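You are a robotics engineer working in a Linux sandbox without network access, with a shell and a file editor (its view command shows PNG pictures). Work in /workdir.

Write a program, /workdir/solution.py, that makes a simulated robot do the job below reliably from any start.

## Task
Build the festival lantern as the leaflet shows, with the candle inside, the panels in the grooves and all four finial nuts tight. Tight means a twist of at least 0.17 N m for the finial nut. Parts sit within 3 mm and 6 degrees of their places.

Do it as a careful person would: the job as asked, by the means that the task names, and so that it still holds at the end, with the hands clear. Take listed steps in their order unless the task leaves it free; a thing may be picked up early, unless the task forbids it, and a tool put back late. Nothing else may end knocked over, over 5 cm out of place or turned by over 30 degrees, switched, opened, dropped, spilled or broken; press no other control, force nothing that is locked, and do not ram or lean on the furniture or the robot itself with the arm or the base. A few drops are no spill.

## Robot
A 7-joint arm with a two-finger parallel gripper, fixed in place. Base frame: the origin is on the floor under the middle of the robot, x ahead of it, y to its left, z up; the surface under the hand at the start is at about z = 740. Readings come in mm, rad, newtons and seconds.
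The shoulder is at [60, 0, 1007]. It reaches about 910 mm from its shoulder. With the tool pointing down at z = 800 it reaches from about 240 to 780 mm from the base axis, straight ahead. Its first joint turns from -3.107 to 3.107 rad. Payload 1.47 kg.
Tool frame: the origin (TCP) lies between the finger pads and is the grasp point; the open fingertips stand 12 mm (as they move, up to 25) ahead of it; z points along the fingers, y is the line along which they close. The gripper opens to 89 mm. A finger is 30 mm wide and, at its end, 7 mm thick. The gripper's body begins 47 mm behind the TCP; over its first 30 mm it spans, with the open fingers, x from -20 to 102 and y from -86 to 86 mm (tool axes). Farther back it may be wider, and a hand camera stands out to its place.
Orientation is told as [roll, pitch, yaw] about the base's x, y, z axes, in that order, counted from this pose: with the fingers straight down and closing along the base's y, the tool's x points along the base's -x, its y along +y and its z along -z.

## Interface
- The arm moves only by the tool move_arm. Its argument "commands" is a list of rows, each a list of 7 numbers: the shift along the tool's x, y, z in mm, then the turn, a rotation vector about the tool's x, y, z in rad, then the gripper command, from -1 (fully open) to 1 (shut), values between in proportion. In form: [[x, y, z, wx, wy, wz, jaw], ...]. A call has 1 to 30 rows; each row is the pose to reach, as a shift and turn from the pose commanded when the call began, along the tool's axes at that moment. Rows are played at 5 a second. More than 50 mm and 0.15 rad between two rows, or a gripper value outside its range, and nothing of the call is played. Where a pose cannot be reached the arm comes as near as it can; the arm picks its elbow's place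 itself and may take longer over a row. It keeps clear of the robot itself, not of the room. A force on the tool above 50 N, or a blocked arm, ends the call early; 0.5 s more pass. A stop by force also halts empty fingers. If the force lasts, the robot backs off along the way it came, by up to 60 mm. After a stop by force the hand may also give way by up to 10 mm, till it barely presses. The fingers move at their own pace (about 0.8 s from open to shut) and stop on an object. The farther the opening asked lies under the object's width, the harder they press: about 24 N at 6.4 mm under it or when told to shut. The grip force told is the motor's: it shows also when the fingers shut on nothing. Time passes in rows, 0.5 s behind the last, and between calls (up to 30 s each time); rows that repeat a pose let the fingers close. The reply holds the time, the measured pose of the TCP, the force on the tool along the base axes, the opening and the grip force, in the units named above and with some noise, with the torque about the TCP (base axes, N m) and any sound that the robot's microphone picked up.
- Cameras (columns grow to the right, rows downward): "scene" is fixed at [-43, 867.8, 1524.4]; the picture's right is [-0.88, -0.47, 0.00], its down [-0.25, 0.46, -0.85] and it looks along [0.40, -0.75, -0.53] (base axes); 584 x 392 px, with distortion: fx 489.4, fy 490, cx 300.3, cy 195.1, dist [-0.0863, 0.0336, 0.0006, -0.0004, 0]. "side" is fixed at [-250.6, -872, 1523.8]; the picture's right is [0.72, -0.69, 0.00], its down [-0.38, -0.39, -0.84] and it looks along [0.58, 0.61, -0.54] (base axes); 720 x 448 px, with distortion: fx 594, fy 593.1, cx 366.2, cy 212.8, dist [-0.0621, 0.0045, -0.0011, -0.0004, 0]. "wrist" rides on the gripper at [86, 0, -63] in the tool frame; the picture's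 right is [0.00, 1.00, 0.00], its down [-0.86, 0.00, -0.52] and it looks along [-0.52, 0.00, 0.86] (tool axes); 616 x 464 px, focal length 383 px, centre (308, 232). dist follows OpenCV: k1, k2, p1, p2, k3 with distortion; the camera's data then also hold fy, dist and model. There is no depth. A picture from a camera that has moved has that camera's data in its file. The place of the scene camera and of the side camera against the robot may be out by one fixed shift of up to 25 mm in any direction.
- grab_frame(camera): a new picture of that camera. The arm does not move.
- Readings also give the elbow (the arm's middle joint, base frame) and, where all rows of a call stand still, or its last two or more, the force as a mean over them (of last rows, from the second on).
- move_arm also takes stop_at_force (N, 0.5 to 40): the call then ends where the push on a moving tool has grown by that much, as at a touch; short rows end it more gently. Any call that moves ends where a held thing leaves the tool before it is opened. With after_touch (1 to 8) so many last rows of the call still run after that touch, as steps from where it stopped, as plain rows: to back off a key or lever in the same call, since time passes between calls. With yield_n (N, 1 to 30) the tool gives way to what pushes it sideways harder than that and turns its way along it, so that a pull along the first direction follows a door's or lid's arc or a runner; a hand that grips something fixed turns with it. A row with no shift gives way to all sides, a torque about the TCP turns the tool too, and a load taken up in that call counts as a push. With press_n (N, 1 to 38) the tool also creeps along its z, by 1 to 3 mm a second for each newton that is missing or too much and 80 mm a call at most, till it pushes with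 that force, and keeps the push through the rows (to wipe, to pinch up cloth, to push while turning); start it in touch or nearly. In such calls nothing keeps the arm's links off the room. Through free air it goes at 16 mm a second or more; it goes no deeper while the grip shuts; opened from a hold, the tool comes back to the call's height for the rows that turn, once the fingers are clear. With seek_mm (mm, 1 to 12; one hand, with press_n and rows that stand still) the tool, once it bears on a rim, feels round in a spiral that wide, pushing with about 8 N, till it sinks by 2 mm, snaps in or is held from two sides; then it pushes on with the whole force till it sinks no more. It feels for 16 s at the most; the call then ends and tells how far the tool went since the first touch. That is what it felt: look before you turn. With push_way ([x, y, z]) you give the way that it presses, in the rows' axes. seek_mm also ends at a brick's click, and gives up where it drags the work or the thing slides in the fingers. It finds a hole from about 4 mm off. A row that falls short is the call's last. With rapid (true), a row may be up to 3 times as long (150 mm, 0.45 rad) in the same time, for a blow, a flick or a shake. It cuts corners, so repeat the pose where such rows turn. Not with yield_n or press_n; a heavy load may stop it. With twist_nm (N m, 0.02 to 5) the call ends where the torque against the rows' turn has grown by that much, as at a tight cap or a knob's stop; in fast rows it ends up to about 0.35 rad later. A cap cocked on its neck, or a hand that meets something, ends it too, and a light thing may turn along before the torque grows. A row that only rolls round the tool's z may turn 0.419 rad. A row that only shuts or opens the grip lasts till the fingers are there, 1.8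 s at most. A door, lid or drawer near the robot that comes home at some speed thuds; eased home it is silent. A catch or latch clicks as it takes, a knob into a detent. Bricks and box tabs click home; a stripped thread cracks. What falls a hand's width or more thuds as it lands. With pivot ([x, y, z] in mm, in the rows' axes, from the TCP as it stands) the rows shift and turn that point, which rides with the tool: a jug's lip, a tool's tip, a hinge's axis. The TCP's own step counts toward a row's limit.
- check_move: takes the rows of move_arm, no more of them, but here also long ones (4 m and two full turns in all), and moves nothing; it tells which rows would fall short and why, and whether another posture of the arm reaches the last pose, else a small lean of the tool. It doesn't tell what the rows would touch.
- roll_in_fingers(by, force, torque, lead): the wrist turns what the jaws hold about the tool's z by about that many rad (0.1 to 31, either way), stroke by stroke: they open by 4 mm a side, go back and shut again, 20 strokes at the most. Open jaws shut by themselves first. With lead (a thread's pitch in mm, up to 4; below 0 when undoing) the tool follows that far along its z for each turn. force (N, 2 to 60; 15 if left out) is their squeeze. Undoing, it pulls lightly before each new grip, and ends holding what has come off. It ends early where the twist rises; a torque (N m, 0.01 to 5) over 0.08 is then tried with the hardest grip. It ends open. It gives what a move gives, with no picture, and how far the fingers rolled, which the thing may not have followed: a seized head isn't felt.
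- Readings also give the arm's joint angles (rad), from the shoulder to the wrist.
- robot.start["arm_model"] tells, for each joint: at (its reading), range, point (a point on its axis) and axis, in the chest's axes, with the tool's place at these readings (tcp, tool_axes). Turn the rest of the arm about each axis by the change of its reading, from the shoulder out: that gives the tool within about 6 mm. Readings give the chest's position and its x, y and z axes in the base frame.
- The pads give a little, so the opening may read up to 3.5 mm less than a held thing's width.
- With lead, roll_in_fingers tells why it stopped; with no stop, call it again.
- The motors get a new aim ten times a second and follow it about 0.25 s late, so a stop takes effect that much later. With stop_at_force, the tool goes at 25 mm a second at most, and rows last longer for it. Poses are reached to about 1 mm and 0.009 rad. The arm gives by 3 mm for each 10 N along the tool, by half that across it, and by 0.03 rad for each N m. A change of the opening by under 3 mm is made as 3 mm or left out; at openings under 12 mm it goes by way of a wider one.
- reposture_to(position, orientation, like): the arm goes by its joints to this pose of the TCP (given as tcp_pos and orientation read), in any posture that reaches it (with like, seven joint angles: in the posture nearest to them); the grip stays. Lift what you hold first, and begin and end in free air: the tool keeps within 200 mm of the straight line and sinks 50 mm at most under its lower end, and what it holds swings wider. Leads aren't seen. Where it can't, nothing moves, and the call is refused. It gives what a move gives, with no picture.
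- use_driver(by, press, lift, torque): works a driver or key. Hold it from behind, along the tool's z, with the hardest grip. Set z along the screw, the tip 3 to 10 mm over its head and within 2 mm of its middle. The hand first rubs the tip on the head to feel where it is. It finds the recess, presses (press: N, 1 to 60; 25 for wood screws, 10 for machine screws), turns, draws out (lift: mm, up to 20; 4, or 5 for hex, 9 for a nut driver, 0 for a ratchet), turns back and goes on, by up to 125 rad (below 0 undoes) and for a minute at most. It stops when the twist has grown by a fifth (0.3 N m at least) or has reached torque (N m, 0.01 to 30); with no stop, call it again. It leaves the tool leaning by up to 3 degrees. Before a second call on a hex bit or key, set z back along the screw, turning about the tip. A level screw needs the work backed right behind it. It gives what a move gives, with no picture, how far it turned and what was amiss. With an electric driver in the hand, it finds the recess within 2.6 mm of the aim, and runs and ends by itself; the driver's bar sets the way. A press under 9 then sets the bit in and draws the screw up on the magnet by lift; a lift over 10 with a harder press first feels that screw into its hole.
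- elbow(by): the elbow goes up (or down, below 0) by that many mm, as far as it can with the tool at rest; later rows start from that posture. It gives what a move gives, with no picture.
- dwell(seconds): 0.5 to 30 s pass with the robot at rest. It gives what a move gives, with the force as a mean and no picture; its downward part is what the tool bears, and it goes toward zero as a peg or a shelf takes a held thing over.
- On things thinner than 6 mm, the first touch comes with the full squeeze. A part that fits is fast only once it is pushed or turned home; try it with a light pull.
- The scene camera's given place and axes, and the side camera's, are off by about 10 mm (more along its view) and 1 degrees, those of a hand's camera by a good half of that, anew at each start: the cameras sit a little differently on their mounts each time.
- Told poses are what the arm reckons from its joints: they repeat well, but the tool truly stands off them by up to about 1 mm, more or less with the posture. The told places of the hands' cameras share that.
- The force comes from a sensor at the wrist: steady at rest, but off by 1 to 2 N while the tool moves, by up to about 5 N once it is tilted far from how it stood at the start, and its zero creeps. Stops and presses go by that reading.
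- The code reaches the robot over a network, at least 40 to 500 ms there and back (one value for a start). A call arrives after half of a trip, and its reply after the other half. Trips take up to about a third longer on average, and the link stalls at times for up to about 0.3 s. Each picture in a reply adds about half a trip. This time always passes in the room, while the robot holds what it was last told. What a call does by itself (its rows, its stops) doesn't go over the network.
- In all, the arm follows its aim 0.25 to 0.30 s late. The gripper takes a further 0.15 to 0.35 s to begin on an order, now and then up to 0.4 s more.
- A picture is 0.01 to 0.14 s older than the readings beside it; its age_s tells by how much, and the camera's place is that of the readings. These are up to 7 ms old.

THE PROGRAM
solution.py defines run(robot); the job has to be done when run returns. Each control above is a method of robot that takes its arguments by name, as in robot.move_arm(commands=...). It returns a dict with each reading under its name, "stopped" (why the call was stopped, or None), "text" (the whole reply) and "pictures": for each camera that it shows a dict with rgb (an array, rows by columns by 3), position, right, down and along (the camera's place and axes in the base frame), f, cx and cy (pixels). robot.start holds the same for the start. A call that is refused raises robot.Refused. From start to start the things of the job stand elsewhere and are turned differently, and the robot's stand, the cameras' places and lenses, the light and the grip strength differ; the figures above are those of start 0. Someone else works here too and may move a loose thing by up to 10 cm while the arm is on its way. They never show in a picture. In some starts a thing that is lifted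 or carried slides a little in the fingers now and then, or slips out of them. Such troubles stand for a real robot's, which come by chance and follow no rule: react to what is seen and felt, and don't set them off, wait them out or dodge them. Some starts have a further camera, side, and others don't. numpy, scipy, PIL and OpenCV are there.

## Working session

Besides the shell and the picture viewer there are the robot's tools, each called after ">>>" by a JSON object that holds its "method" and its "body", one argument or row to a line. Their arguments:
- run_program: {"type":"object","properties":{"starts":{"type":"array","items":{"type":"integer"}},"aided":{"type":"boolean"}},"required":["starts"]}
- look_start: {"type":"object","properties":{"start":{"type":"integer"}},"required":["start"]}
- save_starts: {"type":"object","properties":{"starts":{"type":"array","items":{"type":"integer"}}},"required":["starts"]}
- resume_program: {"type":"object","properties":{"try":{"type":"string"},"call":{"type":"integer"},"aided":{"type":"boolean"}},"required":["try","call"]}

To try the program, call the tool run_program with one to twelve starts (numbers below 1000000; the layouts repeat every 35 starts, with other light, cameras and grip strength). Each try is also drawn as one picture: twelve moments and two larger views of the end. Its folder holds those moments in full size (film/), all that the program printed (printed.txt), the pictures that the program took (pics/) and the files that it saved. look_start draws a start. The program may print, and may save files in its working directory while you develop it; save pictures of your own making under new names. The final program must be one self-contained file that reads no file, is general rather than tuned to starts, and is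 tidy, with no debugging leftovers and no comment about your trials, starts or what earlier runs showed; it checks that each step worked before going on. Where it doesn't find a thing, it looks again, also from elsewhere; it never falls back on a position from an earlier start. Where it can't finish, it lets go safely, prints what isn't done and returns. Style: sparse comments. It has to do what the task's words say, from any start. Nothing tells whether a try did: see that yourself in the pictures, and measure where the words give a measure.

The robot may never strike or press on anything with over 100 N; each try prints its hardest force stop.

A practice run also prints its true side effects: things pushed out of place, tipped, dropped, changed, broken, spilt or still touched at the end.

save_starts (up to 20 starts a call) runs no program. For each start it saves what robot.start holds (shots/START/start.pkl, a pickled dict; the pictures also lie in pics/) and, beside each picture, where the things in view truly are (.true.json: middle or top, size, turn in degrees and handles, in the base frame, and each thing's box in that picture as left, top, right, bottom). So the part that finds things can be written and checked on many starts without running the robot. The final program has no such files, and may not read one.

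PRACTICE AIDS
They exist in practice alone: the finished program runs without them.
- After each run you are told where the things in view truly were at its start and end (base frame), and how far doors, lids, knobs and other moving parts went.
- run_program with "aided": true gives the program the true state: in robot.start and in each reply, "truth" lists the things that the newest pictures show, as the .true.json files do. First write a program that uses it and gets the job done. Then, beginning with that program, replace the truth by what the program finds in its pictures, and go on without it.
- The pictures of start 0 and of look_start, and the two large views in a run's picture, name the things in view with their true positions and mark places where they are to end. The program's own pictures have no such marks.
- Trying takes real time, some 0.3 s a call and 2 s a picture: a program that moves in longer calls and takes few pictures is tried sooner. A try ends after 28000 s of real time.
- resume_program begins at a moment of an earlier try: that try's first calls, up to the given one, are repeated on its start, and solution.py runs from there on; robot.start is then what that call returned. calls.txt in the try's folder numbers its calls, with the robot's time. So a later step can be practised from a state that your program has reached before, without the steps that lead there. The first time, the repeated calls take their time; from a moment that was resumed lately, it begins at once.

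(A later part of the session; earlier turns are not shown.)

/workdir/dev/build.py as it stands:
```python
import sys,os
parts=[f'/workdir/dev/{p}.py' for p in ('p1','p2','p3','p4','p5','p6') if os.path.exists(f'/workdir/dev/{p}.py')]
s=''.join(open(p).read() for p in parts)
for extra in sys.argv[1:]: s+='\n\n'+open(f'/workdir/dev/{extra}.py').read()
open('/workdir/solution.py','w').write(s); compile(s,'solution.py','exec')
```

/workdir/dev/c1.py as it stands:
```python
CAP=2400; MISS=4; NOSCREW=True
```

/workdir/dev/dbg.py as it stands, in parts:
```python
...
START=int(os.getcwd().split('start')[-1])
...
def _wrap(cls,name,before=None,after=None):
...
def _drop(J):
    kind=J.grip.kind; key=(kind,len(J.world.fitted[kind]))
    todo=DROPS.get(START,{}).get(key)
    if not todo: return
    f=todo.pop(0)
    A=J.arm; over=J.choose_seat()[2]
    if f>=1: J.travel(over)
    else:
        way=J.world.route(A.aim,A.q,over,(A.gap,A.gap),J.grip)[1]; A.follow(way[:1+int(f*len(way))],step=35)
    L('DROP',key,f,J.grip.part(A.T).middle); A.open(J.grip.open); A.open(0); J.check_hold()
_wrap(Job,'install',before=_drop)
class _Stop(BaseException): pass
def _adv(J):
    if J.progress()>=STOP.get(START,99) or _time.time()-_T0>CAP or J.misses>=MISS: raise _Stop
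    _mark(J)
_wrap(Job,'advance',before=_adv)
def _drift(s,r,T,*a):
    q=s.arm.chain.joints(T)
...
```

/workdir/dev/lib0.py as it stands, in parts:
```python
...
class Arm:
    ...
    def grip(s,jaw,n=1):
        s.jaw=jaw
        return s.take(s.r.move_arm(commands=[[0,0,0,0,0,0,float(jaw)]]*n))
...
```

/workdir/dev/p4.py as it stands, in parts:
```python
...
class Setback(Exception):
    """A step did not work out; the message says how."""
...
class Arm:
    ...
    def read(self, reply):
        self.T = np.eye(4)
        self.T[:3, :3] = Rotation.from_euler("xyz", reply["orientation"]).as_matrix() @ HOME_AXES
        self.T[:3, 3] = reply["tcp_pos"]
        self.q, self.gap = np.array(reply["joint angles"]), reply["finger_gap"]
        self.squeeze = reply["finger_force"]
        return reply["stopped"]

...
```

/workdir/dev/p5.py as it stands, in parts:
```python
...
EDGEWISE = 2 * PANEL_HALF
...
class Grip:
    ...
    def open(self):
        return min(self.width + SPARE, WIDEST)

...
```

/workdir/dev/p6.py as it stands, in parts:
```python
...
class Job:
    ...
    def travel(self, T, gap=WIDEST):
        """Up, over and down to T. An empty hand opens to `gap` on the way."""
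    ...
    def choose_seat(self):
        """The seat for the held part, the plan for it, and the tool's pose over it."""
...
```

```bash
cd /workdir && cat dev/p5.py
```

```text
# ---------------------------------------------------------------- the table and what stands on it

@dataclass(frozen=True)
class Handling:
    point: float    # height at which the pads take the part
    width: float
    grips: int      # ways round it that the fingers can close
    repeats: int    # turns in which it fits its seat
    entry: float    # how far it slides down into that seat
    top: float
    probe: float    # the opening at which the fingertips bear on its top
    rests: tuple    # the tilts at which it can be set down; None is about as it lies


HANDLING = {
    "base": Handling(31.5, 47.5, 4, 4, 0, ROD_TOP, 0, (0,)),
    "candle": Handling(24, 38, 24, 24, 6.5, 48, 22, (0, QUARTER, None)),
    "post": Handling(65, 19.5, 4, 1, 119, POST_HEIGHT, 12, (0, QUARTER, None)),
    "panel": Handling(63, 3, 2, 2, 95, PANEL_HEIGHT, 0, (QUARTER, None)),
    "roof": Handling(34, 22.5, 8, 4, 19, 55, 0, (0, None)),
    "nut": Handling(11, 24, 24, 24, 7.3, 24, 0, (0, *NUT_RESTS[1:3], None)),
}
EDGEWISE = 2 * PANEL_HALF
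# Further points at which the pads may take a fallen part.
MAKESHIFT = {"post": [(0, 0, 50), (0, 0, 85)], "panel": [(x, 0, z) for x in (-27, 0, 27) for z in (47, 80)]}
THREAD = 6.2
SEATS = {
    "candle": [flat(0, 0, 22)],
    "post": [C @ flat(0, 0, 22, np.pi) for C in CORNERS],
    "panel": [flat(0, 0, 0, k * QUARTER) @ flat(0, ROD_AT, 27) for k in range(4)],
    "roof": [flat(0, 0, 122)],
    "nut": [lifted(C, 127.5) for C in CORNERS],
}
SLOT_DEPTH = 14.0
CHEEKS = box(-31, 31, -8, 8, 0, SLOT_DEPTH)
BODIES = {
    "base": [PLINTH] + [c for c, _ in RODS],
    "candle": [c for c, _ in CANDLE],
    "post": [c for c, _ in POST],
    "panel": [c for c, _ in PANEL],
    "roof": [ROOF_PLATE[0][0], np.vstack([slab(36, 36), slab(14, 14, flat(0, 0, 22))]),
             lathe((11, 20), (11, 55), n=12)],
    "nut": [lathe((7, 0), (12, 4), (12, 14.5), (2, 24), n=12)],
    "post rack": [box(-60, 60, -60, 60, 0, BOARD)] + [apply(S, lathe((2.5, 0), (2.5, 18), n=6)) for S in POST_SEATS],
    "panel rack": [box(-50, 50, -95, 95, 0, BOARD)] + [apply(S, CHEEKS) for S in PANEL_SEATS],
    "nut board": [box(-25, 25, -100, 100, 0, BOARD),
                  *(lathe((2, 10), (2, 21), at=(0, y), n=6) for y in (-75, -25, 25, 75))],
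    "leaflet": [np.vstack([box(-212, 212, -2, 165, 0, 0), box(-212, 212, 156, 162, 275, 275)])],
}
CLOUDS = {kind: surface(bodies, 12 if kind == "leaflet" else 5) for kind, bodies in BODIES.items()}
BOARDS = ("post rack", "panel rack", "nut board")
ALIKE = {"candle": ("candle", "leaflet"), "post": ("base", "post", "panel rack", "leaflet"),
         "panel": ("panel", "roof", "leaflet"), "roof": ("panel", "roof", "leaflet")}
SPARE = 19.0


@dataclass(eq=False)
class Thing:
    kind: str
    T: np.ndarray
    astray: bool = False

    @property
    def cloud(self):
        return apply(self.T, CLOUDS[self.kind])

    @property
    def bodies(self):
        return [apply(self.T, corners) for corners in BODIES[self.kind]]

    @property
    def middle(self):
        return apply(self.T, (0, 0, HANDLING[self.kind].top / 2))

    @property
    def upright(self):
        return tilt_of(self.T) < 0.1

    def flipped(self):
        """A post or a panel is the same from either end."""
        return Thing(self.kind, self.T @ pose((0, 0, HANDLING[self.kind].top), (np.pi, 0, 0)))


@dataclass
class Grip:
    """How the fingers hold a part: the tool's pose in the part's frame, and the width between the pads."""
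    kind: str
    tool: np.ndarray
    width: float

    def part(self, T):
        return Thing(self.kind, T @ inv(self.tool))

    @property
    def open(self):
        return min(self.width + SPARE, WIDEST)

    @property
    def swivels(self):
        """The roof by its knob and a panel by its edges can turn between the pads, and fill the camera's view."""
        return self.kind == "roof" or self.width == EDGEWISE

    def sight(self, view, T):
        """Sees how a part hangs that swivels."""
        pads, part = T @ pose((0, 0, fingertip(self.width) - 6)), self.part(T).T
        view.hand = view.hand[:2]
        shape = [(apply(inv(pads) @ part, corners), material) for corners, material in SHAPES[self.kind]]
        leeway, turns = {"roof": ((3, 3, 5, 0.02, 0.02, 0.1), [0]),
                         "panel": ((0, 0, 5, 0.1, 0.1, 0), [0, -0.1, 0.1, -0.2, 0.2])}[self.kind]
        fits = [fit([view], shape, lifted(pads @ pose(w=(0, turn, 0)), -slid), leeway, reaches=(14, 8, 4, 2.5))
                for slid in (0, 5, 10) for turn in turns]
        seen, share, _ = max(fits, key=lambda f: f[1] * f[2])
        if share > 0.5:
            self.tool = inv(seen @ inv(pads) @ part) @ T


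@dataclass
class Plan:
    """The tool's poses where it takes a part and where that is in place, and how far above this it must let go."""
    grip: Grip
    take: np.ndarray
    leave: np.ndarray
    early: float


def bounds(kind):
    low, high = CLOUDS[kind].min(0), CLOUDS[kind].max(0)
    return np.array([[low[0], high[0], 0, high[1], low[2], high[2]]])


def lowest(T, *gaps, parts=slice(None)):
    boxes = np.vstack([hand_boxes(gap)[parts] for gap in gaps])
    boxes[:, 2] = -boxes[:, 3]
    return T[2, 3] + np.minimum(boxes[:, 0::2] * T[2, :3], boxes[:, 1::2] * T[2, :3]).sum(1).min()


def room(cloud, T, boxes):
    """The distance from boxes at a pose to a cloud, up to 35; below 0 if they overlap."""
    P = inv(T)[:3, :3] @ cloud.T + inv(T)[:3, 3:]
    P[1] = np.abs(P[1])
    low, high = boxes.T[0::2, :, None], boxes.T[1::2, :, None]
    P = P[:, None, ((P > low.min(1) - 35) & (P < high.max(1) + 35)).all(0)]
    beyond = np.maximum(low - P, P - high)
    depth = beyond.max(0).min(initial=35)
    return depth if depth <= 0 else np.sqrt((np.maximum(beyond, 0) ** 2).sum(0).min(initial=35 ** 2))


def grips(part, pitch, fallen):
    """Ways to take a part, pitched about the closing line from straight down, as (drawback, tool pose, grip)."""
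    h, heights = HANDLING[part.kind], part.cloud[:, 2]
    points = [(0, 0, h.point)] + MAKESHIFT.get(part.kind, []) * fallen
    around = lathe((1, 0), n=h.grips) @ flat(0, 0, 0, QUARTER)[:3, :3]
    holds = [(3 * (k > 0), point, part.T[:3, :3] @ way, h.width, 5) for k, point in enumerate(points) for way in around]
    if part.kind == "panel":
        holds += [(4 + (84 - z) / 6, (0, 0, z), side * part.T[:3, 0], EDGEWISE, 12)
                  for z in [84] + [70, 55] * fallen for side in (1, -1)]
    if part.kind == "nut" and fallen:
        holds += [(15, NUT_MIDDLE, way, h.width, 5) for way in around]
    floor = heights.min() + np.interp(np.ptp(heights), (3, 20), (-0.5, 2.5))
    for drawback, point, closing, width, leeway in holds:
        if abs(closing[2]) < 0.75:
            pad = (-np.clip(12 * np.sin(pitch), -7, 7), 0, fingertip(width) - 8)
            T = downward(apply(part.T, point), np.arctan2(closing[0], -closing[1]))
            T = T @ pose(w=(-np.arcsin(closing[2]), 0, 0)) @ pose(w=(0, pitch, 0)) @ inv(pose(pad))
            short = max(0, floor - lowest(T, width, min(width + SPARE, WIDEST)))
            if short < leeway:
                T = backed(T, short)
                yield drawback + 6 * (abs(pitch) + abs(closing[2])), T, Grip(part.kind, inv(part.T) @ T, width)


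class World:
    """What is known to be on the table, and the ways for the hand that follow from it."""

    def __init__(self, chain):
        self.chain, self.loose = chain, []
        self.base = self.ground = self.spots = None
        self.fitted = {kind: [] for kind in SEATS}

    def vacant(self, kind):
        return [k for k in range(len(SEATS[kind])) if k not in self.fitted[kind]]

    def seated(self, kind, seat, rise=0.0):
        return Thing(kind, lifted(self.base.T @ SEATS[kind][seat], rise))

    def others(self, part=None):
        lantern = [self.base] + [self.seated(kind, k) for kind in SEATS for k in self.fitted[kind]] if self.base else []
        return [t for t in lantern + self.loose if t is not part]

    def cloud(self, without=None):
        return np.vstack([np.zeros((0, 3))] + [t.cloud for t in self.others(without)])

    def outside(self, points):
        """How far points lie outside the part of the table where the things stood."""
        return (points[..., :2] @ self.ground[:, :2].T + self.ground[:, 2]).max(-1)

    # finding things

    def take_stock(self, views, wanted=None):
        """Finds all the loose things anew. A `wanted` kind is also sought where it may have fallen."""
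        before, self.loose = self.loose, []

        def find(kind, least, count=1):
            hidden = [X for t in self.others() if kind != "nut" or t.kind not in BOARDS for X in t.bodies]
            places = spot(views, PLANS[kind], count, res=4 if kind == "leaflet" else 3, hidden=hidden)
            found = [Thing(kind, T) for score, T in places if score > least]
            found = found or [t for t in before if t.kind == kind and kind not in SEATS]
            self.loose += found
            return found

        def fill(racks, kind, seats, material, points, judge):
            for rack, S in itertools.product(racks, seats):
                seen = np.array([v.levels(material, apply(rack.T @ S, points)[None]).mean() for v in views])
                if not np.isfinite(seen).any() or judge(seen) > 0.33:
                    self.loose.append(Thing(kind, rack.T @ S))

        find("leaflet", 0.4 if self.ground is None else 0.55)
        if self.vacant("roof"):
            find("roof", 0.55)
        posts, _, panels = find("post rack", 0.5), find("nut board", 0.6), find("panel rack", 0.3)
        if self.vacant("post"):
            fill(posts, "post", POST_SEATS, "dark", lathe((8, 1), n=8), np.nanmin)
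        if self.vacant("panel"):
            fill(panels, "panel", PANEL_SEATS, "red", box(-30, 30, 0, 0, 80, 86), np.nanmedian)
        if self.vacant("candle"):
            find("candle", 0.45)
        if self.vacant("nut"):
            find("nut", 0.35, len(self.vacant("nut")))
        for kind in SEATS if wanted else ():
            missing = len(self.vacant(kind)) - sum(t.kind == kind for t in self.loose)
            for _ in range(max(missing, kind == wanted and len(SEATS[kind]) > 1)):
                if not self.find_stray(kind, views):
                    break

    def find_ground(self, views):
        """Notes where the things stand, and the spots in easy reach amid them or well inside the bare table."""
        self.ground = ConvexHull(self.cloud()[:, :2]).equations
        xs, ys = np.arange(-250, 1050, 5), np.arange(-900, 1000, 5)
        grid = np.stack([*np.meshgrid(xs, ys), np.full((len(ys), len(xs)), TABLE)], -1)
        bare = plan_view(views, "table", TABLE, xs, ys, [X for t in self.others() for X in t.bodies]) > 0.7
        beyond = self.outside(grid)
        table = cv2.medianBlur((bare | (beyond < 12)).astype(np.uint8), 5)
        inside = (beyond < -30) | ((cv2.distanceTransform(table, cv2.DIST_L2, 5) > 13) & (beyond < 160))
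        self.spots = np.array([p for p in grid[::6, ::6][inside[::6, ::6]] if 330 < radius(p) < 675])

    def find_stray(self, kind, views):
        if kind != "nut":
            T = self.locate(kind, views, lambda points: self.outside(points) < 150)
        elif self.fitted["roof"]:
            hidden = [X for t in self.others() if t.kind == "nut" for X in t.bodies]
            roof = self.seated("nut", 0).T[2, 3]
            score, T = spot(views, PLANS["nut"], near=self.base.T, within=100, res=2.0, hidden=hidden, floor=roof)[0]
            T = T if score > 0.35 and np.abs((inv(self.base.T) @ T)[:2, 3]).max() < 69 else None
        else:
            T = None
        if T is not None:
            self.loose.append(Thing(kind, T, astray=True))
        return T is not None

    def search(self, kind, views, without=None):
        others = self.others(without)
        return Search(kind, views, [X for t in others if t.kind in ALIKE[kind] for X in t.bodies],
                      [X for t in others if t.kind not in BOARDS for X in t.bodies])

    def locate(self, kind, views, allowed, without=None):
        """A part's pose however it lies, told with its upper end as its top and its x side the most level; or None."""
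        cloud = self.cloud(without)

        def supported(T):
            height = Thing(kind, T).cloud[:, 2].min() - TABLE
            return -3 < height < 3 or (height > 0 and room(cloud, T, bounds(kind)) < 5)

        def left_by_it(t):
            near = t is not without and t.kind == kind == "post" and room(t.cloud, T, bounds(kind)) < 30
            return near and self.search(kind, views, t).score(t.T) < 0.2

        T = self.search(kind, views, without).find(allowed, supported)
        if T is None:
            return None
        if kind in ("post", "panel") and T[2, 2] < 0:
            T = Thing(kind, T).flipped().T
        if kind in ("candle", "post"):
            turn = np.arctan2(T[2, 0], T[2, 1])
            if kind == "post" and abs(T[2, 2]) >= 0.1:
                turn = round(turn / QUARTER) * QUARTER
            T = T @ flat(0, 0, 0, -turn)
        self.loose = [t for t in self.loose if not left_by_it(t)]
        return T

    def measure(self, part, views, known=False):
        """An upright part's or a nut's pose from close views, or None if it isn't about where it was thought to be."""
        if part.kind == "nut":
            floor = TABLE if part.middle[2] < TABLE + 80 else self.seated("nut", 0).T[2, 3]
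            score, T = spot(views, PLANS["nut"], near=pose(part.middle), within=30, res=1.5, floor=floor)[0]
            if score < 0.35:
                return None
            if known:
                middle = fit(views, BALL, pose(apply(part.T, NUT_MIDDLE)), ROUND, reaches=(14, 8, 5, 5))[0]
                return nudged(part.T, middle[:3, 3] - apply(part.T, NUT_MIDDLE))
            T, score = nut_pose(views, T)
            return T if score > 6 else None
        shape, leeway = {"candle": (CANDLE, ROUND), "post": (POST_TOP, ROUND), "roof": (ROOF, ON_TABLE),
                         "panel": (PANEL, (30, 30, 2, 0.02, 0.02, 0.1)), "base": (BASE, ON_TABLE)}[part.kind]
        near = [t for t in self.others(part) if apart(t.T, part.T) < 180 and t.kind not in BOARDS + ("leaflet",)]
        hidden = [] if part.kind == "post" else [X for t in near for X in t.bodies]
        if part.kind == "panel":
            hidden.append(apply(part.T, CHEEKS))
        T, share, _ = best_fit(views, shape, flat(*part.T[:3, 3], yaw_of(part.T)), leeway, hidden)
        clearly = 1.0
        if part.kind == "post" and not known:
            T, clearly = groove_side(views, T, np.radians(np.arange(0, 360, 4)))
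        if share <= 0.55 or clearly <= 0.35:
            return None
        return flat(*Thing(part.kind, T).middle[:2], part.T[2, 3], yaw_of(T))

    def still_there(self, part, view):
        if part.upright or part.kind == "nut":
            T = self.measure(part, [view], known=True)
            return T is not None and apart(T, part.T) < 4
< truncated lines 321-347 >
... T

    def lantern_guesses(self, views):
        """Poses near the last known one at which the lantern's edges all lie on its colours."""
        squares = [(65, 3), (62, 21)] + [(67, 125)] * len(self.fitted["roof"])
        edges = [border((w, 0, 0), (0, w, 0), 6) + z * UP for w, z in squares]
        edges += [apply(SEATS["post"][k], PROBES["post"]["brown"][::2]) for k in self.fitted["post"]]
        moves, found = np.mgrid[-150:151:5, -150:151:5, 0:1].reshape(3, -1).T, []
        for turn in np.linspace(-0.75, 0.75, 13):
            T = nudged(self.base.T, turn=(0, 0, turn))
            X = apply(T, np.vstack(edges)) + moves[:, None]
            scores = sum(np.nansum(v.levels("lantern", X) - 0.6, 1) for v in views)
            found += [(scores[k], nudged(T, moves[k])) for k in np.argsort(-scores)[:150]]
        guesses = []
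        for _, T in sorted(found, key=lambda f: -f[0]):
            if len(guesses) < 3 and all(apart(T, other) > 25 for other in guesses):
                guesses.append(T)
        return guesses

    # ways for the hand

    def climb(self, T, height, free=lambda T: True):
        """Poses from T up to a height, shifted aside where the reach or the room demands; None if that fails."""
        path = [T]
        while T[2, 3] < height - 0.01:
            T = lifted(T, min(25, height - T[2, 3]))
            a = azimuth(T[:3, 3])
            inward = np.sign(450 - radius(T[:3, 3])) * np.array([np.cos(a), np.sin(a), 0])
            shifts = [d * inward for d in range(0, 41, 5)] + list(lathe((8, 0), (16, 0), n=8))
            T = next((U for U in (nudged(T, d) for d in shifts) if self.chain.joints(U) is not None and free(U)), None)
            if T is None:
                return None
            path.append(T)
        return path

    def route(self, A, q, B, gaps, grip):
        """The ways up from A, across by the joints, and down to B, as low as they are clear.

        A held part goes all the way in the first of them, unless the arm has to regain its posture.
        """
        if apart(A, B) < 4 and np.linalg.norm(rotvec(inv(A) @ B)) < 0.06:
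            return ([B], [], []) if B[2, 3] > A[2, 3] else ([], [], [B])
        cloud = self.cloud()

        def clearance(T, gap):
            hand = room(cloud, T, hand_boxes(gap))
            return min(hand, room(cloud, grip.part(T).T, bounds(grip.kind))) if grip else hand

        def bottom(T):
            return min(lowest(T, gaps[1]), grip.part(T).cloud[:, 2].min() if grip else np.inf) - TABLE

        def clear(T):
            return bottom(T) > (35 if grip else 115) and clearance(T, max(gaps)) > (28 if grip else 22)

        def fall(path):
            return sum(np.linalg.norm(T[:3, 3] - S[:3, 3]) * bottom(T) for S, T in zip(path, path[1:]))

        def rise(T, gap, level):
            least = min(15, clearance(T, gap) - 3)
            return self.climb(T, T[2, 3] + level - bottom(T), lambda U: clearance(U, gap) > least)

        usual = self.chain.joints(A)
        twisted = bool(grip and (usual is None or np.abs(usual - q).max() > 1.1))
        low = grip and not twisted
        for level in (265, 310) if twisted else (125, 175, 220, 265, 310):
            up, down = rise(A, gaps[0], level), rise(B, gaps[1], level)
            if up is None or down is None or self.chain.joints(down[-1]) is None:
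                continue
            start = self.chain.joints(up[-1])
            start = q if start is None or (len(up) == 1 and not low) else start
            swings = [self.swing(start, down[-1], bow) for bow in ((0, -70, 70, -140, 140) if low else (0,))]
            swings = [swing for swing in swings if swing and all(map(clear, swing))]
            if swings and low:
                return min((self.sagged(up + swing + down[-2::-1], clear) for swing in swings), key=fall), [], []
            if swings:
                return up[1:], swings[0], down[-2::-1]
        raise Setback("there is no clear way for the hand")

    def swing(self, q, B, bow):
        """The tool's poses as the joints turn evenly from q to B, bowed sideways; None if off the table or too far."""
        turn, chord = self.chain.joints(B) - q, B[:3, 3] - self.chain.forward(q)[0][:3, 3]
        side = np.cross(UP, chord) / (np.hypot(*chord[:2]) + 1)
        steps = 2 + int(max((np.linalg.norm(chord) + 2 * abs(bow)) / 28, np.abs(turn).max() / 0.15))
        path = [nudged(self.chain.forward(q + t * turn)[0], bow * np.sin(np.pi * t) * side)
                for t in np.arange(1, steps) / steps]
        if not bow or all(self.outside(T[:3, 3]) < 10 and self.chain.joints(T) is not None for T in path[::2]):
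            return path + [B]

    def sagged(self, path, clear):
        """A path let down wherever that is clear, so that what slips out has not far to fall."""
        heights = []
        for T in path:
            drop = next(d for d in itertools.count(0, 15) if not clear(lifted(T, -d - 15)))
            heights.append(T[2, 3] - (drop if drop and self.chain.joints(lifted(T, -drop)) is not None else 0))
        low = [lifted(T, min(0, max(heights[k:k + 3]) - T[2, 3])) for k, T in enumerate(path[1:-1])]
        return [T for before, T in zip(path[:1] + low, low) if mismatch(before, T) > 8] + path[-1:]

    def viewpoint(self, cloud, target, heading, distance):
        """A tool pose that points at a target from about that far, or None."""
        for back, lean in itertools.product((0, 50, 100), (0, 0.2, 0.4, 0.6, 0.8)):
            T = leaned(downward(target, heading), lean) @ pose((0, 0, -distance - back))
            if self.chain.joints(lifted(T, 20)) is not None and self.chain.joints(T) is not None:
                if room(cloud, T, hand_boxes(WIDEST)) > 30:
                    return T

    def all_round(self, target, distance, turn=0.0):
        """Up to four tool poses from which the camera sees a point from all sides."""
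        cloud, headings = self.cloud(), azimuth(target) + turn + np.array([-2.4, -0.8, 0.8, 2.4])
        return [T for T in (self.viewpoint(cloud, target, heading, distance) for heading in headings) if T is not None]

    def two_sides(self, target, headings, distance):
        """Two tool poses from which the camera has a free sight of a point, from different sides."""
        cloud, found = self.cloud(), []
        beyond = cloud[(np.linalg.norm(cloud - target, axis=1) > 45) & (cloud[:, 2] > target[2] + 10)] - target
        for heading in headings:
            T = self.viewpoint(cloud, target, heading, distance)
            if T is not None:
                sight = apply(T, CAMERA_AT) - target
                blocked = (np.linalg.norm(np.cross(beyond, sight), axis=1) < 18 * np.linalg.norm(sight)).any()
                drawback = 2 * blocked + np.linalg.norm(sight) / 100 + 0.2 * abs(wrap(heading - azimuth(target)))
                found.append((drawback, heading, T))
        if len(found) < 2:
            raise Setback("the camera can't get a view")
        pair = min(itertools.combinations(found, 2),
                   key=lambda f: f[0][0] + f[1][0] + abs(abs(wrap(f[0][1] - f[1][1])) - QUARTER))
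        return [T for _, _, T in pair]

    def strain(self, cloud, T, gap, rise):
        """How awkward it is for the hand to stand at T and to rise from there."""
        clear = np.inf
        for height in (0, 60, 30, 15):
            clear = min(clear, room(cloud, backed(T, height), hand_boxes(gap)))
            if clear < 1.5:
                return np.inf
        q = self.chain.joints(T)
        if q is None or self.chain.joints(lifted(T, rise)) is None:
            return np.inf
        return max(0, 15 / clear - 1) + 0.3 * (q[6] / np.pi) ** 2

    def best_place(self, cloud, grip, take, places, entry):
        """The cost and the plan of the easiest of some places for a part that is held so."""
        least, best = np.inf, None
        # Fingers on a panel's edges have to stay above the rods.
        over_rods = entry > 50 and grip.width == EDGEWISE
        floor, leeway, parts = (TABLE + ROD_TOP + 4, 60, slice(2)) if over_rods else (TABLE + 1.5, 9, slice(None))
        for place in places:
            leave = place @ grip.tool
            early = max(0, floor - lowest(leave, grip.open, grip.width, parts=parts))
            if early < leeway and leave[2, 2] < -0.45:
                cost = 3 * early / leeway + self.strain(cloud, lifted(leave, early), grip.open - 4, entry + 30 - early)
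                if entry and grip.kind == "panel":
                    # The far side first, then the near one: a fallen panel goes in best at the flanks.
                    bearing = np.cos(np.arctan2(*(place - self.base.T)[1::-1, 3]) - azimuth(self.base.middle))
                    cost += 2 - 1.5 * abs(bearing) - 0.5 * bearing
                if cost < least:
                    least, best = cost, Plan(grip, take, leave, early)
        return least, best

    def plan(self, part, places, entry, steepest=60):
        """The easiest grip that serves both where the part is and at one of the places, or None."""
        cloud, best, least = self.cloud(part), None, np.inf
        fallen = not part.upright
        ends = [part, part.flipped()] if part.kind in ("post", "panel") and fallen else [part]
        for pitch in np.radians(sorted(range(-steepest, steepest + 1, 10), key=abs)):
            takes = [(drawback + self.strain(cloud, T, grip.open, 30), T, grip)
                     for end in ends for drawback, T, grip in grips(end, pitch, fallen) if drawback < least]
            for cost, take, grip in sorted(takes, key=lambda t: t[0])[:6]:
                if cost < least:
                    more, plan = self.best_place(cloud, grip, take, places, entry)
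                    if cost + more < least:
                        best, least = plan, cost + more
        return best

    def seat_places(self, kind):
        repeats = HANDLING[kind].repeats
        return [self.seated(kind, k, THREAD * (kind == "nut")).T @ flat(0, 0, 0, 2 * np.pi * j / repeats)
                for k in self.vacant(kind) for j in range(repeats)]

    def into_seat(self, part):
        if part.upright or part.kind in ("panel", "roof"):
            steepest = 30 if part.kind == "nut" else 60
            return self.plan(part, self.seat_places(part.kind), HANDLING[part.kind].entry, steepest)

    def table_places(self, part, rest):
        """Roomy places on the table, not far off its way, for a part at a tilt."""
        cloud, kind = self.cloud(part), part.kind

        def drawback(p):
            detour = apart(pose(p), part.T) + apart(pose(p), self.base.T)
            return 0.15 * detour + 0.2 * max(0, self.outside(p)) - min(np.linalg.norm(cloud - p, axis=1).min(), 110)

        chosen = []
        for p in sorted(self.spots, key=drawback):
            if len(chosen) < (10 if rest else 5) and all(np.linalg.norm(p - other) > 70 for other in chosen):
                chosen.append(p)
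        tipped = Thing(kind, part.T if rest is None else pose(w=(rest, 0, 0)))
        if rest is None and kind == "panel" and abs(part.T[2, 1]) < 0.5:
            # Let go at a slant, a panel falls flat.
            axis = np.cross(part.T[:3, 1], UP)
            tipped.T = nudged(part.T, turn=axis * (np.copysign(0.55, part.T[2, 1]) - part.T[2, 1]))
        tipped = nudged(tipped.T, (*-tipped.middle[:2], -tipped.cloud[:, 2].min()))
        places = [flat(*p, azimuth(p) + turn) @ tipped for p in chosen for turn in np.arange(12) * np.pi / 6]
        places = [T for T in places if room(cloud, T, bounds(kind)) > 15]
        return self.promising(part, places) if rest and places else places

    def promising(self, part, places):
        """Those of some places at which a lying part offers a grip that sets it upright."""
        cloud, kind = self.cloud(part), part.kind
        if kind == "panel":
            goals = self.seat_places(kind), HANDLING[kind].entry
        else:
            goals = self.table_places(part, 0)[::2], 0
        useful = [grip for pitch in np.radians(range(-60, 61, 10))
                  for _, T, grip in grips(Thing(kind, places[0]), pitch, False)
                  if abs(T[2, 1]) < 0.1 and self.best_place(cloud, grip, None, *goals)[1]]

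        def serves(T, grip):
            return all(self.strain(cloud, nudged(T, turn=turn * UP) @ grip.tool, grip.open, 70) < 1.5
                       for turn in (-0.1, 0.1))

        return [T for T in places if any(serves(T, grip) for grip in useful)]

    def onto_table(self, part):
        """A way to set a part down in easy reach, as nearly upright as one grip allows."""
        plans = (self.plan(part, self.table_places(part, rest), 0) for rest in HANDLING[part.kind].rests)
        return next(filter(None, plans), None)

    def way_out(self, part, choice):
        """Where the shut fingertips can bear on a part, and a shift that drags it into the open."""
        cloud, own, middle = self.cloud(part), part.cloud, part.middle
        top = own[np.linalg.norm(own[:, :2] - middle[:2], axis=1) < 10, 2].max()
        behind = pose((0, 0, -fingertip(0)))
        touches = [nudged(downward([*middle[:2], top], azimuth(middle) + k * np.pi / 4), turn=lean) @ behind
                   for lean in [(0, 0, 0), *lathe((0.3, 0), (0.6, 0), n=8)] for k in range(-3, 4)]
        touches = [T for T in touches if self.strain(cloud, T, 0, 45) < 5]
        shares = np.linspace(0, 1, 6)

        def drawback(shift):
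            rooms = np.array([room(cloud, nudged(part.T, t * shift + 4 * UP), bounds(part.kind)) for t in shares[1:]])
            awkward = max(0, abs(radius(middle + shift) - 480) - 150) + max(0, self.outside(middle + shift))
            return 30 * (rooms < 1.5).sum() - rooms[-1] + 0.3 * awkward + 0.05 * np.linalg.norm(shift)

        for shift in sorted(lathe((50, 0), (88, 0), n=12), key=drawback)[choice:]:
            for T in touches:
                if all(self.strain(cloud, nudged(T, t * shift), 0, 30) < 5 for t in shares[1:]):
                    return T, shift
        raise Setback(f"the hand can't get at the {part.kind}")

    def within_reach(self):
        """The nearest pose of the base, by a clear way, at which an upright hand reaches all the rods."""
        cloud = self.cloud(self.base)
        moves = itertools.product(range(-180, 181, 12), range(-180, 181, 12), (0, -0.25, 0.25, -0.5, 0.5))
        for x, y, turn in sorted(moves, key=lambda m: np.hypot(m[0], m[1]) + 60 * abs(m[2])):
            goal = nudged(self.base.T, (x, y, 0), (0, 0, turn))
            if farthest_rod(goal) < EASY_REACH - 12 and room(cloud, goal, bounds("base")) > 20:
                least = min(12, room(cloud, self.base.T, bounds("base")) - 3)
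                if all(room(cloud, T, bounds("base")) > least for T in stepped(self.base.T, goal, 15)):
                    return goal
        raise Setback("there is no room to bring the base nearer")


def farthest_rod(base):
    return max(radius((base @ C)[:3, 3]) for C in CORNERS)
```

```bash
cd /workdir && cat dev/p6.py
```

```text
# ---------------------------------------------------------------- the job

# Offsets at which a seat is tried, with x across the line along which the fingers close.
SEARCH = np.vstack([np.zeros(3), lathe((1.3, 0), n=6), lathe((2.6, 0), n=12),
                    *(lathe((x, 0), n=2) for x in (0.65, 1.95, 3.3, 4.0, 4.8))])
VIEW_DISTANCE = {"candle": 110, "post": 90, "panel": 90, "roof": 110, "nut": 125, "base": 80}
SLIDE = 25.0    # allowance for a part that has slid down in the fingers
PITCH = 1.0
FIRM, TIGHT = 0.3, 0.21
TRIES = 8


class Job:
    def __init__(self, robot):
        self.robot, self.arm = robot, Arm(robot)
        self.world = World(self.arm.chain)
        self.eye = self.grip = self.lost_at = self.free_slot = None
        self.rounds = self.misses = 0
        self.bias, self.tight = np.zeros(3), set()

    # moving and looking

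    def check_hold(self):
        grip = self.grip
        if grip and (self.arm.squeeze < 4 or abs(self.arm.gap - grip.width) > min(4, grip.width / 2)):
            self.lost_at = grip.part(self.arm.T).middle
            self.release()
            raise Lost(f"the {grip.kind} has left the fingers")

    def expect_free(self, stopped):
        self.check_hold()
        if stopped:
            raise Setback(f"a move was {stopped}")

    def travel(self, T, gap=WIDEST):
        """Up, over and down to T. An empty hand opens to `gap` on the way."""
        arm = self.arm
        up, across, down = self.world.route(arm.aim, arm.q, T, (arm.gap, arm.gap if self.grip else gap), self.grip)
        self.expect_free(arm.follow(up, step=35))
        if not self.grip:
            arm.open(gap)
        self.expect_free(across and arm.swing(across))
        self.expect_free(arm.follow(down, step=12, rest=1, stop_at_force=8) if down else arm.follow([T]))

    def snap(self, T=None):
        if T is not None:
            self.travel(T)
        hand = [apply(self.arm.T, X) for X in fingers(self.arm.gap)]
        if self.grip:
            hand += self.grip.part(self.arm.T).bodies
        return self.robot.grab_frame(camera="wrist")["pictures"]["wrist"], hand

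    def look(self, T=None):
        return View(*self.snap(T), self.eye)

    def survey(self):
        """Looks over the whole table, from other places each time, and finds everything on it."""
        world = self.world
        ring, offset = ((520, 0), (520, 12), (560, 6), (500, -7))[self.rounds % 4]
        self.rounds += 1
        angles = np.radians(np.arange(-55, 96, 25) + offset)
        shots = [self.snap(leaned(downward([SHOULDER[0] + ring * np.cos(a), ring * np.sin(a), TABLE + 440], a), 0.54))
                 for a in angles[::1 if azimuth(self.arm.p) < angles.mean() else -1]]
        self.eye = self.eye or Eye([picture["rgb"] for picture, _ in shots])
        views = [View(*shot, self.eye) for shot in shots]
        if world.ground is None:
            return self.find_base(views)
        world.find_lantern(views)
        x, y, _ = world.base.middle if self.lost_at is None else self.lost_at
        views += [self.look(T) for T in world.all_round(np.array([x, y, TABLE + 40]), 230, 0.5 * self.misses)]
        world.take_stock(views, self.wanted())

    def find_base(self, views):
        """Finds the bare base, and corrects the camera's place by views all round it."""
        world = self.world
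        score, T = max((spot([v], PLANS["base"])[0] for v in views), key=lambda found: found[0])
        if score < 0.15:
            raise Setback("the base isn't to be seen")
        world.base = Thing("base", T)
        world.take_stock(views)
        close = [self.look(P) for P in world.all_round(T[:3, 3] + 30 * UP, 180)]
        world.base.T, share = calibrate(self.eye, views + close, T)
        if share < 0.6:
            self.eye.fix = np.eye(4)
            raise Setback("the views of the base don't agree")
        world.take_stock(views)
        world.find_ground(views)

    def check_lantern(self):
        """Measures the lantern anew unless, seen from where the hand is, it stands where it is thought to."""
        T, share, _ = self.world.fit_lantern([self.look()], self.world.base.T, fit)
        if share < 0.45 or self.world.lantern_shift(T) > 1.8:
            self.measure_lantern()

    def measure_lantern(self):
        world, target = self.world, self.world.base.middle
        views = [self.look(T) for T in world.two_sides(target, azimuth(target) + np.arange(-3, 4) * np.pi / 4, 220)]
        T, share, _ = world.fit_lantern(views, world.base.T)
        if share < 0.45:
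            raise Setback("the lantern isn't where it was")
        if world.lantern_shift(T) > 1.2:
            world.base.T, self.bias = T, np.zeros(3)

    def examine(self, part):
        """Takes a close look at a part and corrects its pose; searches round it if it doesn't stand there."""
        world, views = self.world, []
        for searched in (False, True):
            if part.upright or part.kind == "nut":
                top = part.middle + HANDLING[part.kind].top / 2 * UP
                headings = azimuth(top) + np.arange(-3, 4) * np.pi / 4 + 0.3 * (self.misses % 3 + searched)
                if part.kind == "panel":
                    headings = yaw_of(part.T) + QUARTER * np.arange(4)
                views = [self.look(T) for T in world.two_sides(top, headings, VIEW_DISTANCE[part.kind])]
                T = world.measure(part, views)
                if T is not None:
                    part.T = T
                    return
            elif searched:
                return
            if searched or part.kind not in PROBES:
                break
            views += [self.look(T) for T in world.all_round(part.middle, 140, 0.5 * self.misses)]
            T = world.locate(part.kind, views, lambda points: np.linalg.norm(points - part.middle, axis=1) < 100, part)
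            if T is None:
                break
            part.T = T
        raise Setback(f"the {part.kind} isn't where it was")

    # handling

    def take(self, part, plan, lift=25, look=True):
        arm, world, grip, h = self.arm, self.world, plan.grip, HANDLING[part.kind]
        way = world.climb(backed(plan.take, 30), plan.take[2, 3] + h.top - h.point + 48)
        if way is None:
            raise Setback(f"the {part.kind} is out of reach")
        self.travel(way[-1], grip.open)
        if look and self.misses < 4 and not world.still_there(part, self.look()):
            raise Setback(f"the {part.kind} has moved")
        self.expect_free(arm.follow(way[::-1] + [plan.take], step=4, stop_at_force=5))
        arm.open(0)
        if abs(arm.gap - grip.width) > min(3.5, grip.width / 2):
            arm.open(grip.open)
            raise Setback(f"the fingers didn't get the {part.kind}")
        if part.kind == "nut":
            # Eased, the fingers don't snap shut on the dome of a nut that slips.
            arm.open(min(arm.gap - 1.5, grip.width - 2))
        if part.kind == "panel" and part.upright and abs(part.T[2, 3] - TABLE - BOARD) < 4:
            self.free_slot = part.T
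        self.grip, world.loose = grip, [t for t in world.loose if t is not part]
        self.expect_free(arm.follow([backed(plan.take, lift)], step=8))

    def release(self):
        self.arm.open(self.grip.width + SPARE - 4)
        self.grip = None

    def lower(self, T, marks, end=-9):
        """Straight down to the height `end` over T, slowly near the marked heights. True if it met something."""
        heights, h = [], self.arm.aim[2, 3] - T[2, 3]
        while h > end:
            h = max(end, h - (1.5 if any(-5 < h - mark < 20 for mark in marks) else 5))
            heights.append(h)
        stopped = self.arm.follow([lifted(T, h) for h in heights], stop_at_force=6)
        self.check_hold()
        return bool(stopped)

    def set_down(self, plan, entry=0):
        self.travel(lifted(plan.leave, entry + SLIDE + 15))
        if entry:
            self.feel_in(plan.leave, entry)
        elif not self.lower(plan.leave, (0,)):
            raise Setback(f"the {self.grip.kind} found no table under it")
        part = self.grip.part(plan.leave)
        self.world.loose.append(part)
        self.release()
        self.expect_free(self.arm.follow([backed(self.arm.aim, 20)], step=10))
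        return part

    def put_aside(self):
        """Frees the hand: a panel goes back into the rack if it can, anything else onto the table."""
        world, kind = self.world, self.grip.kind
        if kind == "panel" and self.free_slot is not None:
            places, self.free_slot = [self.free_slot @ flat(0, 0, 0, turn) for turn in (0, np.pi)], None
            plan = world.best_place(world.cloud(), self.grip, None, places, SLOT_DEPTH)[1]
            if plan:
                return self.set_down(plan, SLOT_DEPTH)
        for rest in HANDLING[kind].rests:
            places = world.table_places(self.grip.part(self.arm.T), rest)
            plan = world.best_place(world.cloud(), self.grip, None, places, 0)[1]
            if plan:
                return self.set_down(plan)
        raise Setback(f"there is no room to put the {kind} down")

    def bring_base_near(self):
        """Moves the bare base to where an upright hand reaches its farthest rod."""
        world = self.world
        plan = world.plan(world.base, [world.within_reach()], 0, 20)
        if plan is None:
            raise Setback("the base is out of reach")
        self.take(world.base, plan, lift=12)
        try:
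            self.expect_free(self.arm.follow([lifted(plan.leave, 12)], step=8, rest=1))
        finally:
            if self.grip:
                self.lower(lifted(self.arm.aim, plan.leave[2, 3] - self.arm.aim[2, 3]), (0,))
                T = self.grip.part(self.arm.aim).T
                world.base.T = flat(*T[:2, 3], TABLE, yaw_of(T))
                self.release()
        self.examine(world.base)

    def drag(self, part, choice):
        """Draws a part that offers no grip into the open, under the shut fingertips."""
        arm = self.arm
        T, shift = self.world.way_out(part, choice)
        self.travel(lifted(T, 20), 0)
        if not self.lower(T, (0,)):
            raise Setback(f"the {part.kind} isn't under the fingertips")
        arm.follow([nudged(arm.aim, shift)], step=3, press_n=4, push_way=(-arm.aim[2, :3]).tolist())
        arm.aim, part.T = arm.T, nudged(part.T, shift)
        self.expect_free(arm.follow([lifted(arm.aim, 25)], step=10))

    def fetch(self, kind):
        """Takes a part in a grip that serves for its seat, first setting it up, nearer or freer if need be."""
        world = self.world
        parts = sorted((t for t in world.loose if t.kind == kind), key=lambda t: (not t.astray, radius(t.middle)))
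        if not parts:
            raise Setback(f"no {kind} is to be seen")
        first = self.misses // 2 % len(parts)
        parts = parts[first:] + parts[:first]
        for turn in range(6):
            for part in parts:
                self.examine(part)
                plan = world.into_seat(part)
                if plan:
                    return self.take(part, plan)
                plan = world.onto_table(part)
                if plan:
                    self.take(part, plan)
                    parts = [self.set_down(plan)]
                    break
            else:
                parts = [max(parts, key=lambda t: t.astray)]
                self.drag(parts[0], turn + self.misses // 2)
        raise Setback(f"the hand gets no good grip on the {kind}")

    def choose_seat(self):
        """The seat for the held part, the plan for it, and the tool's pose over it."""
        world, grip = self.world, self.grip
        entry = HANDLING[grip.kind].entry
        plan = world.best_place(world.cloud(), grip, None, world.seat_places(grip.kind), entry)[1]
        if plan is None:
            raise Setback(f"the hand can't bring the {grip.kind} to its seat")
        place = grip.part(plan.leave).T
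        seat = min(world.vacant(grip.kind), key=lambda k: apart(world.seated(grip.kind, k).T, place))
        slide = min(SLIDE, HANDLING[grip.kind].top / 2)
        return seat, plan, lifted(plan.leave, slide + max(entry + 5, TABLE + ROD_TOP - place[2, 3]))

    def feel_in(self, T, entry, early=0):
        """Lowers the tool to T, trying all round till the part goes in. Gives how high it stays, and its offset."""
        arm, kind, rim = self.arm, self.grip.kind, entry
        offsets = apply(flat(0, 0, 0, np.arctan2(-T[0, 1], T[1, 1])), SEARCH)
        # In a shallow seat a part that has slid stops as high as one on the rim, so the rim is felt too.
        shallow = entry < SLIDE
        aside = 4.5 * (self.grip.part(T).T if kind == "panel" else T)[:3, 1]
        for offset in [offsets[0], aside] * shallow + list(offsets):
            aim = nudged(T, offset)
            self.expect_free(arm.follow([lifted(aim, arm.aim[2, 3] - T[2, 3])], step=10))
            if not self.lower(aim, (entry, 0), early or -9) and not early:
                raise Setback(f"the {kind} found no seat")
            high = arm.p[2] - T[2, 3]
            if high < rim - min(0.5 * entry, 30):
                return high, offset
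            rim = max(rim, high) if shallow else rim
            self.expect_free(arm.follow([lifted(arm.aim, 3 + entry * shallow)], step=10))
        raise Setback(f"the {kind} doesn't go in")

    def upright_at(self, point, gap):
        """An upright tool pose at a point of the lantern, turned as the hand is if that is there already."""
        arm, cloud = self.arm, self.world.cloud()
        if apart(arm.aim, pose(point)) < 8 and tilt_of(arm.aim) > np.pi - 0.03:
            return downward(point + self.bias, yaw_of(arm.aim))
        choices = [downward(point + self.bias, yaw_of(self.world.base.T) + k * QUARTER) for k in range(4)]
        return min(choices, key=lambda T: self.world.strain(cloud, lifted(T, 12), gap, 30))

    def excess(self, part, most):
        """Feels with the fingertips how far a part stands above its pose, which is `most` at the most."""
        arm, h = self.arm, HANDLING[part.kind]
        T = self.upright_at(apply(part.T, (0, 0, h.top + fingertip(h.probe))), h.probe)
        highest = Thing(part.kind, lifted(part.T, most))
        self.world.loose.append(highest)
        try:
            self.travel(lifted(T, most + 12), h.probe)
        finally:
            self.world.loose.remove(highest)
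        high = arm.p[2] - T[2, 3] if self.lower(T, (0, most)) else -np.inf
        self.expect_free(arm.follow([lifted(arm.aim, 12)], step=12))
        return high

    def install(self):
        """Seats the held part in the lantern and makes sure that it is down."""
        world, kind = self.world, self.grip.kind
        seat, plan, over = self.choose_seat()
        try:
            self.travel(over)
            if self.grip.swivels:
                self.grip.sight(self.look(), self.arm.T)
            else:
                self.check_lantern()
            seat, plan, over = self.choose_seat()
            if mismatch(over, self.arm.aim) > 0.1:
                self.travel(over)
            high, offset = self.feel_in(nudged(plan.leave, self.bias), HANDLING[kind].entry, plan.early)
            self.bias = self.bias + np.clip(offset / 2, -0.7, 0.7)
            self.release()
        except Lost:
            if apart(self.arm.T, over) > 8:
                raise
            high = min(HANDLING[kind].entry, 50)
        if high > 1.5:
            part = world.seated(kind, seat, THREAD * (kind == "nut"))
            high = self.excess(part, high)
            if abs(high) > 2:
                self.lost_at, part.T = part.middle, lifted(part.T, max(high, 0))
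                plan = world.into_seat(part) if high > 0 else None
                if plan:
                    self.take(part, plan, look=False)
                raise Setback(f"the {kind} isn't down in its seat")
        world.fitted[kind].append(seat)

    def tighten(self, seat):
        """Runs a nut down its rod, tightens it, and feels that it has come down onto the roof."""
        arm, nut, h = self.arm, self.world.seated("nut", seat), HANDLING["nut"]
        home = self.upright_at(apply(nut.T, (0, 0, 28)), h.width + SPARE - 4)
        self.travel(lifted(home, THREAD), h.width + SPARE - 4)
        arm.open(0)
        if abs(arm.gap - h.width) > 3.5:
            arm.open(h.width + SPARE)
            self.world.fitted["nut"].remove(seat)
            raise Setback("the nut isn't on its rod")

        def holds(angle, torque):
            stuck = "twist" in (arm.roll(angle, force=15, torque=torque, lead=PITCH) or "")
            self.expect_free(arm.follow([lifted(home, 0.5 if stuck else max(0.5, arm.p[2] - home[2, 3]))], step=10))
            return stuck

        if self.misses > 1:
            holds(-2 * np.pi, FIRM)
        # The pads may slip short of the firm twist; the nut must then at least bear the lesser one.
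        run_down = any(holds(18, TIGHT) for _ in range(3))
        if not run_down or not any(holds(1.5, torque) for torque in (FIRM, FIRM, TIGHT, TIGHT, TIGHT)):
            raise Setback("the nut doesn't get tight")
        if abs(self.excess(nut, THREAD)) > 2:
            raise Setback("the nut binds before it is down")
        self.tight.add(seat)

    # the whole

    def wanted(self):
        return next((kind for kind in SEATS if self.world.vacant(kind)), None)

    def progress(self):
        return sum(map(len, self.world.fitted.values())) + len(self.tight)

    def undone(self):
        counts = {f"{kind} to be fitted": len(self.world.vacant(kind)) for kind in SEATS}
        counts["nut to be tightened"] = len(SEATS["nut"]) - len(self.tight)
        return [f"{count} x {what}" for what, count in counts.items() if count]

    def advance(self):
        world = self.world
        slack = set(world.fitted["nut"]) - self.tight
        if self.grip:
            self.install()
        elif slack:
            self.tighten(min(slack))
        elif not self.progress() and farthest_rod(world.base.T) > EASY_REACH:
            self.bring_base_near()
        else:
            if self.wanted() == "roof":
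                self.measure_lantern()
            self.fetch(self.wanted())

    def build(self):
        """Goes on step by step. After a setback it frees the hand, looks at everything again and tries anew."""
        self.arm.follow(self.world.climb(self.arm.aim, TABLE + 380) or [])
        unsure, farthest = True, 0
        while self.undone() and self.misses < TRIES:
            try:
                if unsure:
                    if self.grip:
                        self.put_aside()
                    self.survey()
                    unsure = False
                self.advance()
            except Exception as why:
                print(f"Setback: {why}")
                unsure, self.misses = True, self.misses + 1
            if self.progress() > farthest:
                farthest, self.misses, self.lost_at = self.progress(), 0, None

    def step_back(self):
        arm = self.arm
        if self.grip:
            try:
                self.put_aside()
            except Exception as why:
                print(f"Setback: {why}")
        if self.grip:
            arm.follow([lifted(arm.aim, TABLE - arm.p[2])], step=4, stop_at_force=6)
            self.release()
        arm.follow(self.world.climb(arm.aim, TABLE + 300) or [], step=25)
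        arm.open(WIDEST)


def run(robot):
    job = Job(robot)
    job.build()
    job.step_back()
    if job.undone():
        print("Not done: " + ", ".join(job.undone()))
```

```bash
cd /workdir && python3 - <<'E'
s=open('dev/dbg.py').read()
s=s.replace("(A.gap,A.gap),J.grip)[1]; A.follow","(A.gap,A.gap),J.grip)[0]; A.follow")
s=s.replace("_wrap(Job,'install',before=_drop)","""_wrap(Job,'install',before=_drop)
FAILS={}
def _fail(J):
    todo=FAILS.get(START,[]); key=(J.grip.kind,J.grip.width==EDGEWISE)
    if key in todo:
        todo.remove(key); J.travel(J.choose_seat()[2]); raise Setback(f'TEST {key}')
_wrap(Job,'install',before=_fail)""")
open('dev/dbg.py','w').write(s)
open('dev/c1.py','w').write("CAP=2400; MISS=4; NOSCREW=True\nFAILS={9:[('panel',False),('panel',True)],25:[('panel',False),('panel',True),('post',False),('roof',False)]}\n")
E
python3 dev/build.py dbg c1 && sed -n 315,350p dev/p5.py
```

```text
        return flat(*Thing(part.kind, T).middle[:2], part.T[2, 3], yaw_of(T))

    def still_there(self, part, view):
        if part.upright or part.kind == "nut":
            T = self.measure(part, [view], known=True)
            return T is not None and apart(T, part.T) < 4
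        return self.search(part.kind, [view], part).score(part.T) > -0.05

    def lantern_shape(self):
        """What shows best of the lantern as far as it is built, in the base's frame."""
        if self.fitted["roof"]:
            return [(apply(SEATS["roof"][0], corners), material) for corners, material in ROOF_PLATE]
        parts = [(apply(SEATS[kind][k], corners), None if kind == "candle" else "dark")
                 for kind in ("candle", "post", "panel") for k in self.fitted[kind] for corners in BODIES[kind]]
        return parts + ([(PLINTH, "dark")] + RODS if self.fitted["post"] else BASE)

    def fit_lantern(self, views, T, method=best_fit):
        hidden = [X for t in self.loose if t.kind in SEATS and apart(t.T, T) < 250 for X in t.bodies]
        return method(views, self.lantern_shape(), T, ON_TABLE, hidden)

    def lantern_shift(self, T):
        return max(apart(T @ C, self.base.T @ C) for C in CORNERS)

    def find_lantern(self, views):
        """Follows the lantern if it has been moved."""
        T, share, _ = self.fit_lantern(views, self.base.T, fit)
        if share < 0.6:
            fits = [self.fit_lantern(views, guess) for guess in [self.base.T] + self.lantern_guesses(views)]
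            T, share, _ = max(fits, key=lambda f: f[1] * f[2])
        if share < 0.4:
            raise Setback("the lantern isn't to be seen")
        if self.lantern_shift(T) > 2:
            self.base.T = T

    def lantern_guesses(self, views):
        """Poses near the last known one at which the lantern's edges all lie on its colours."""
```

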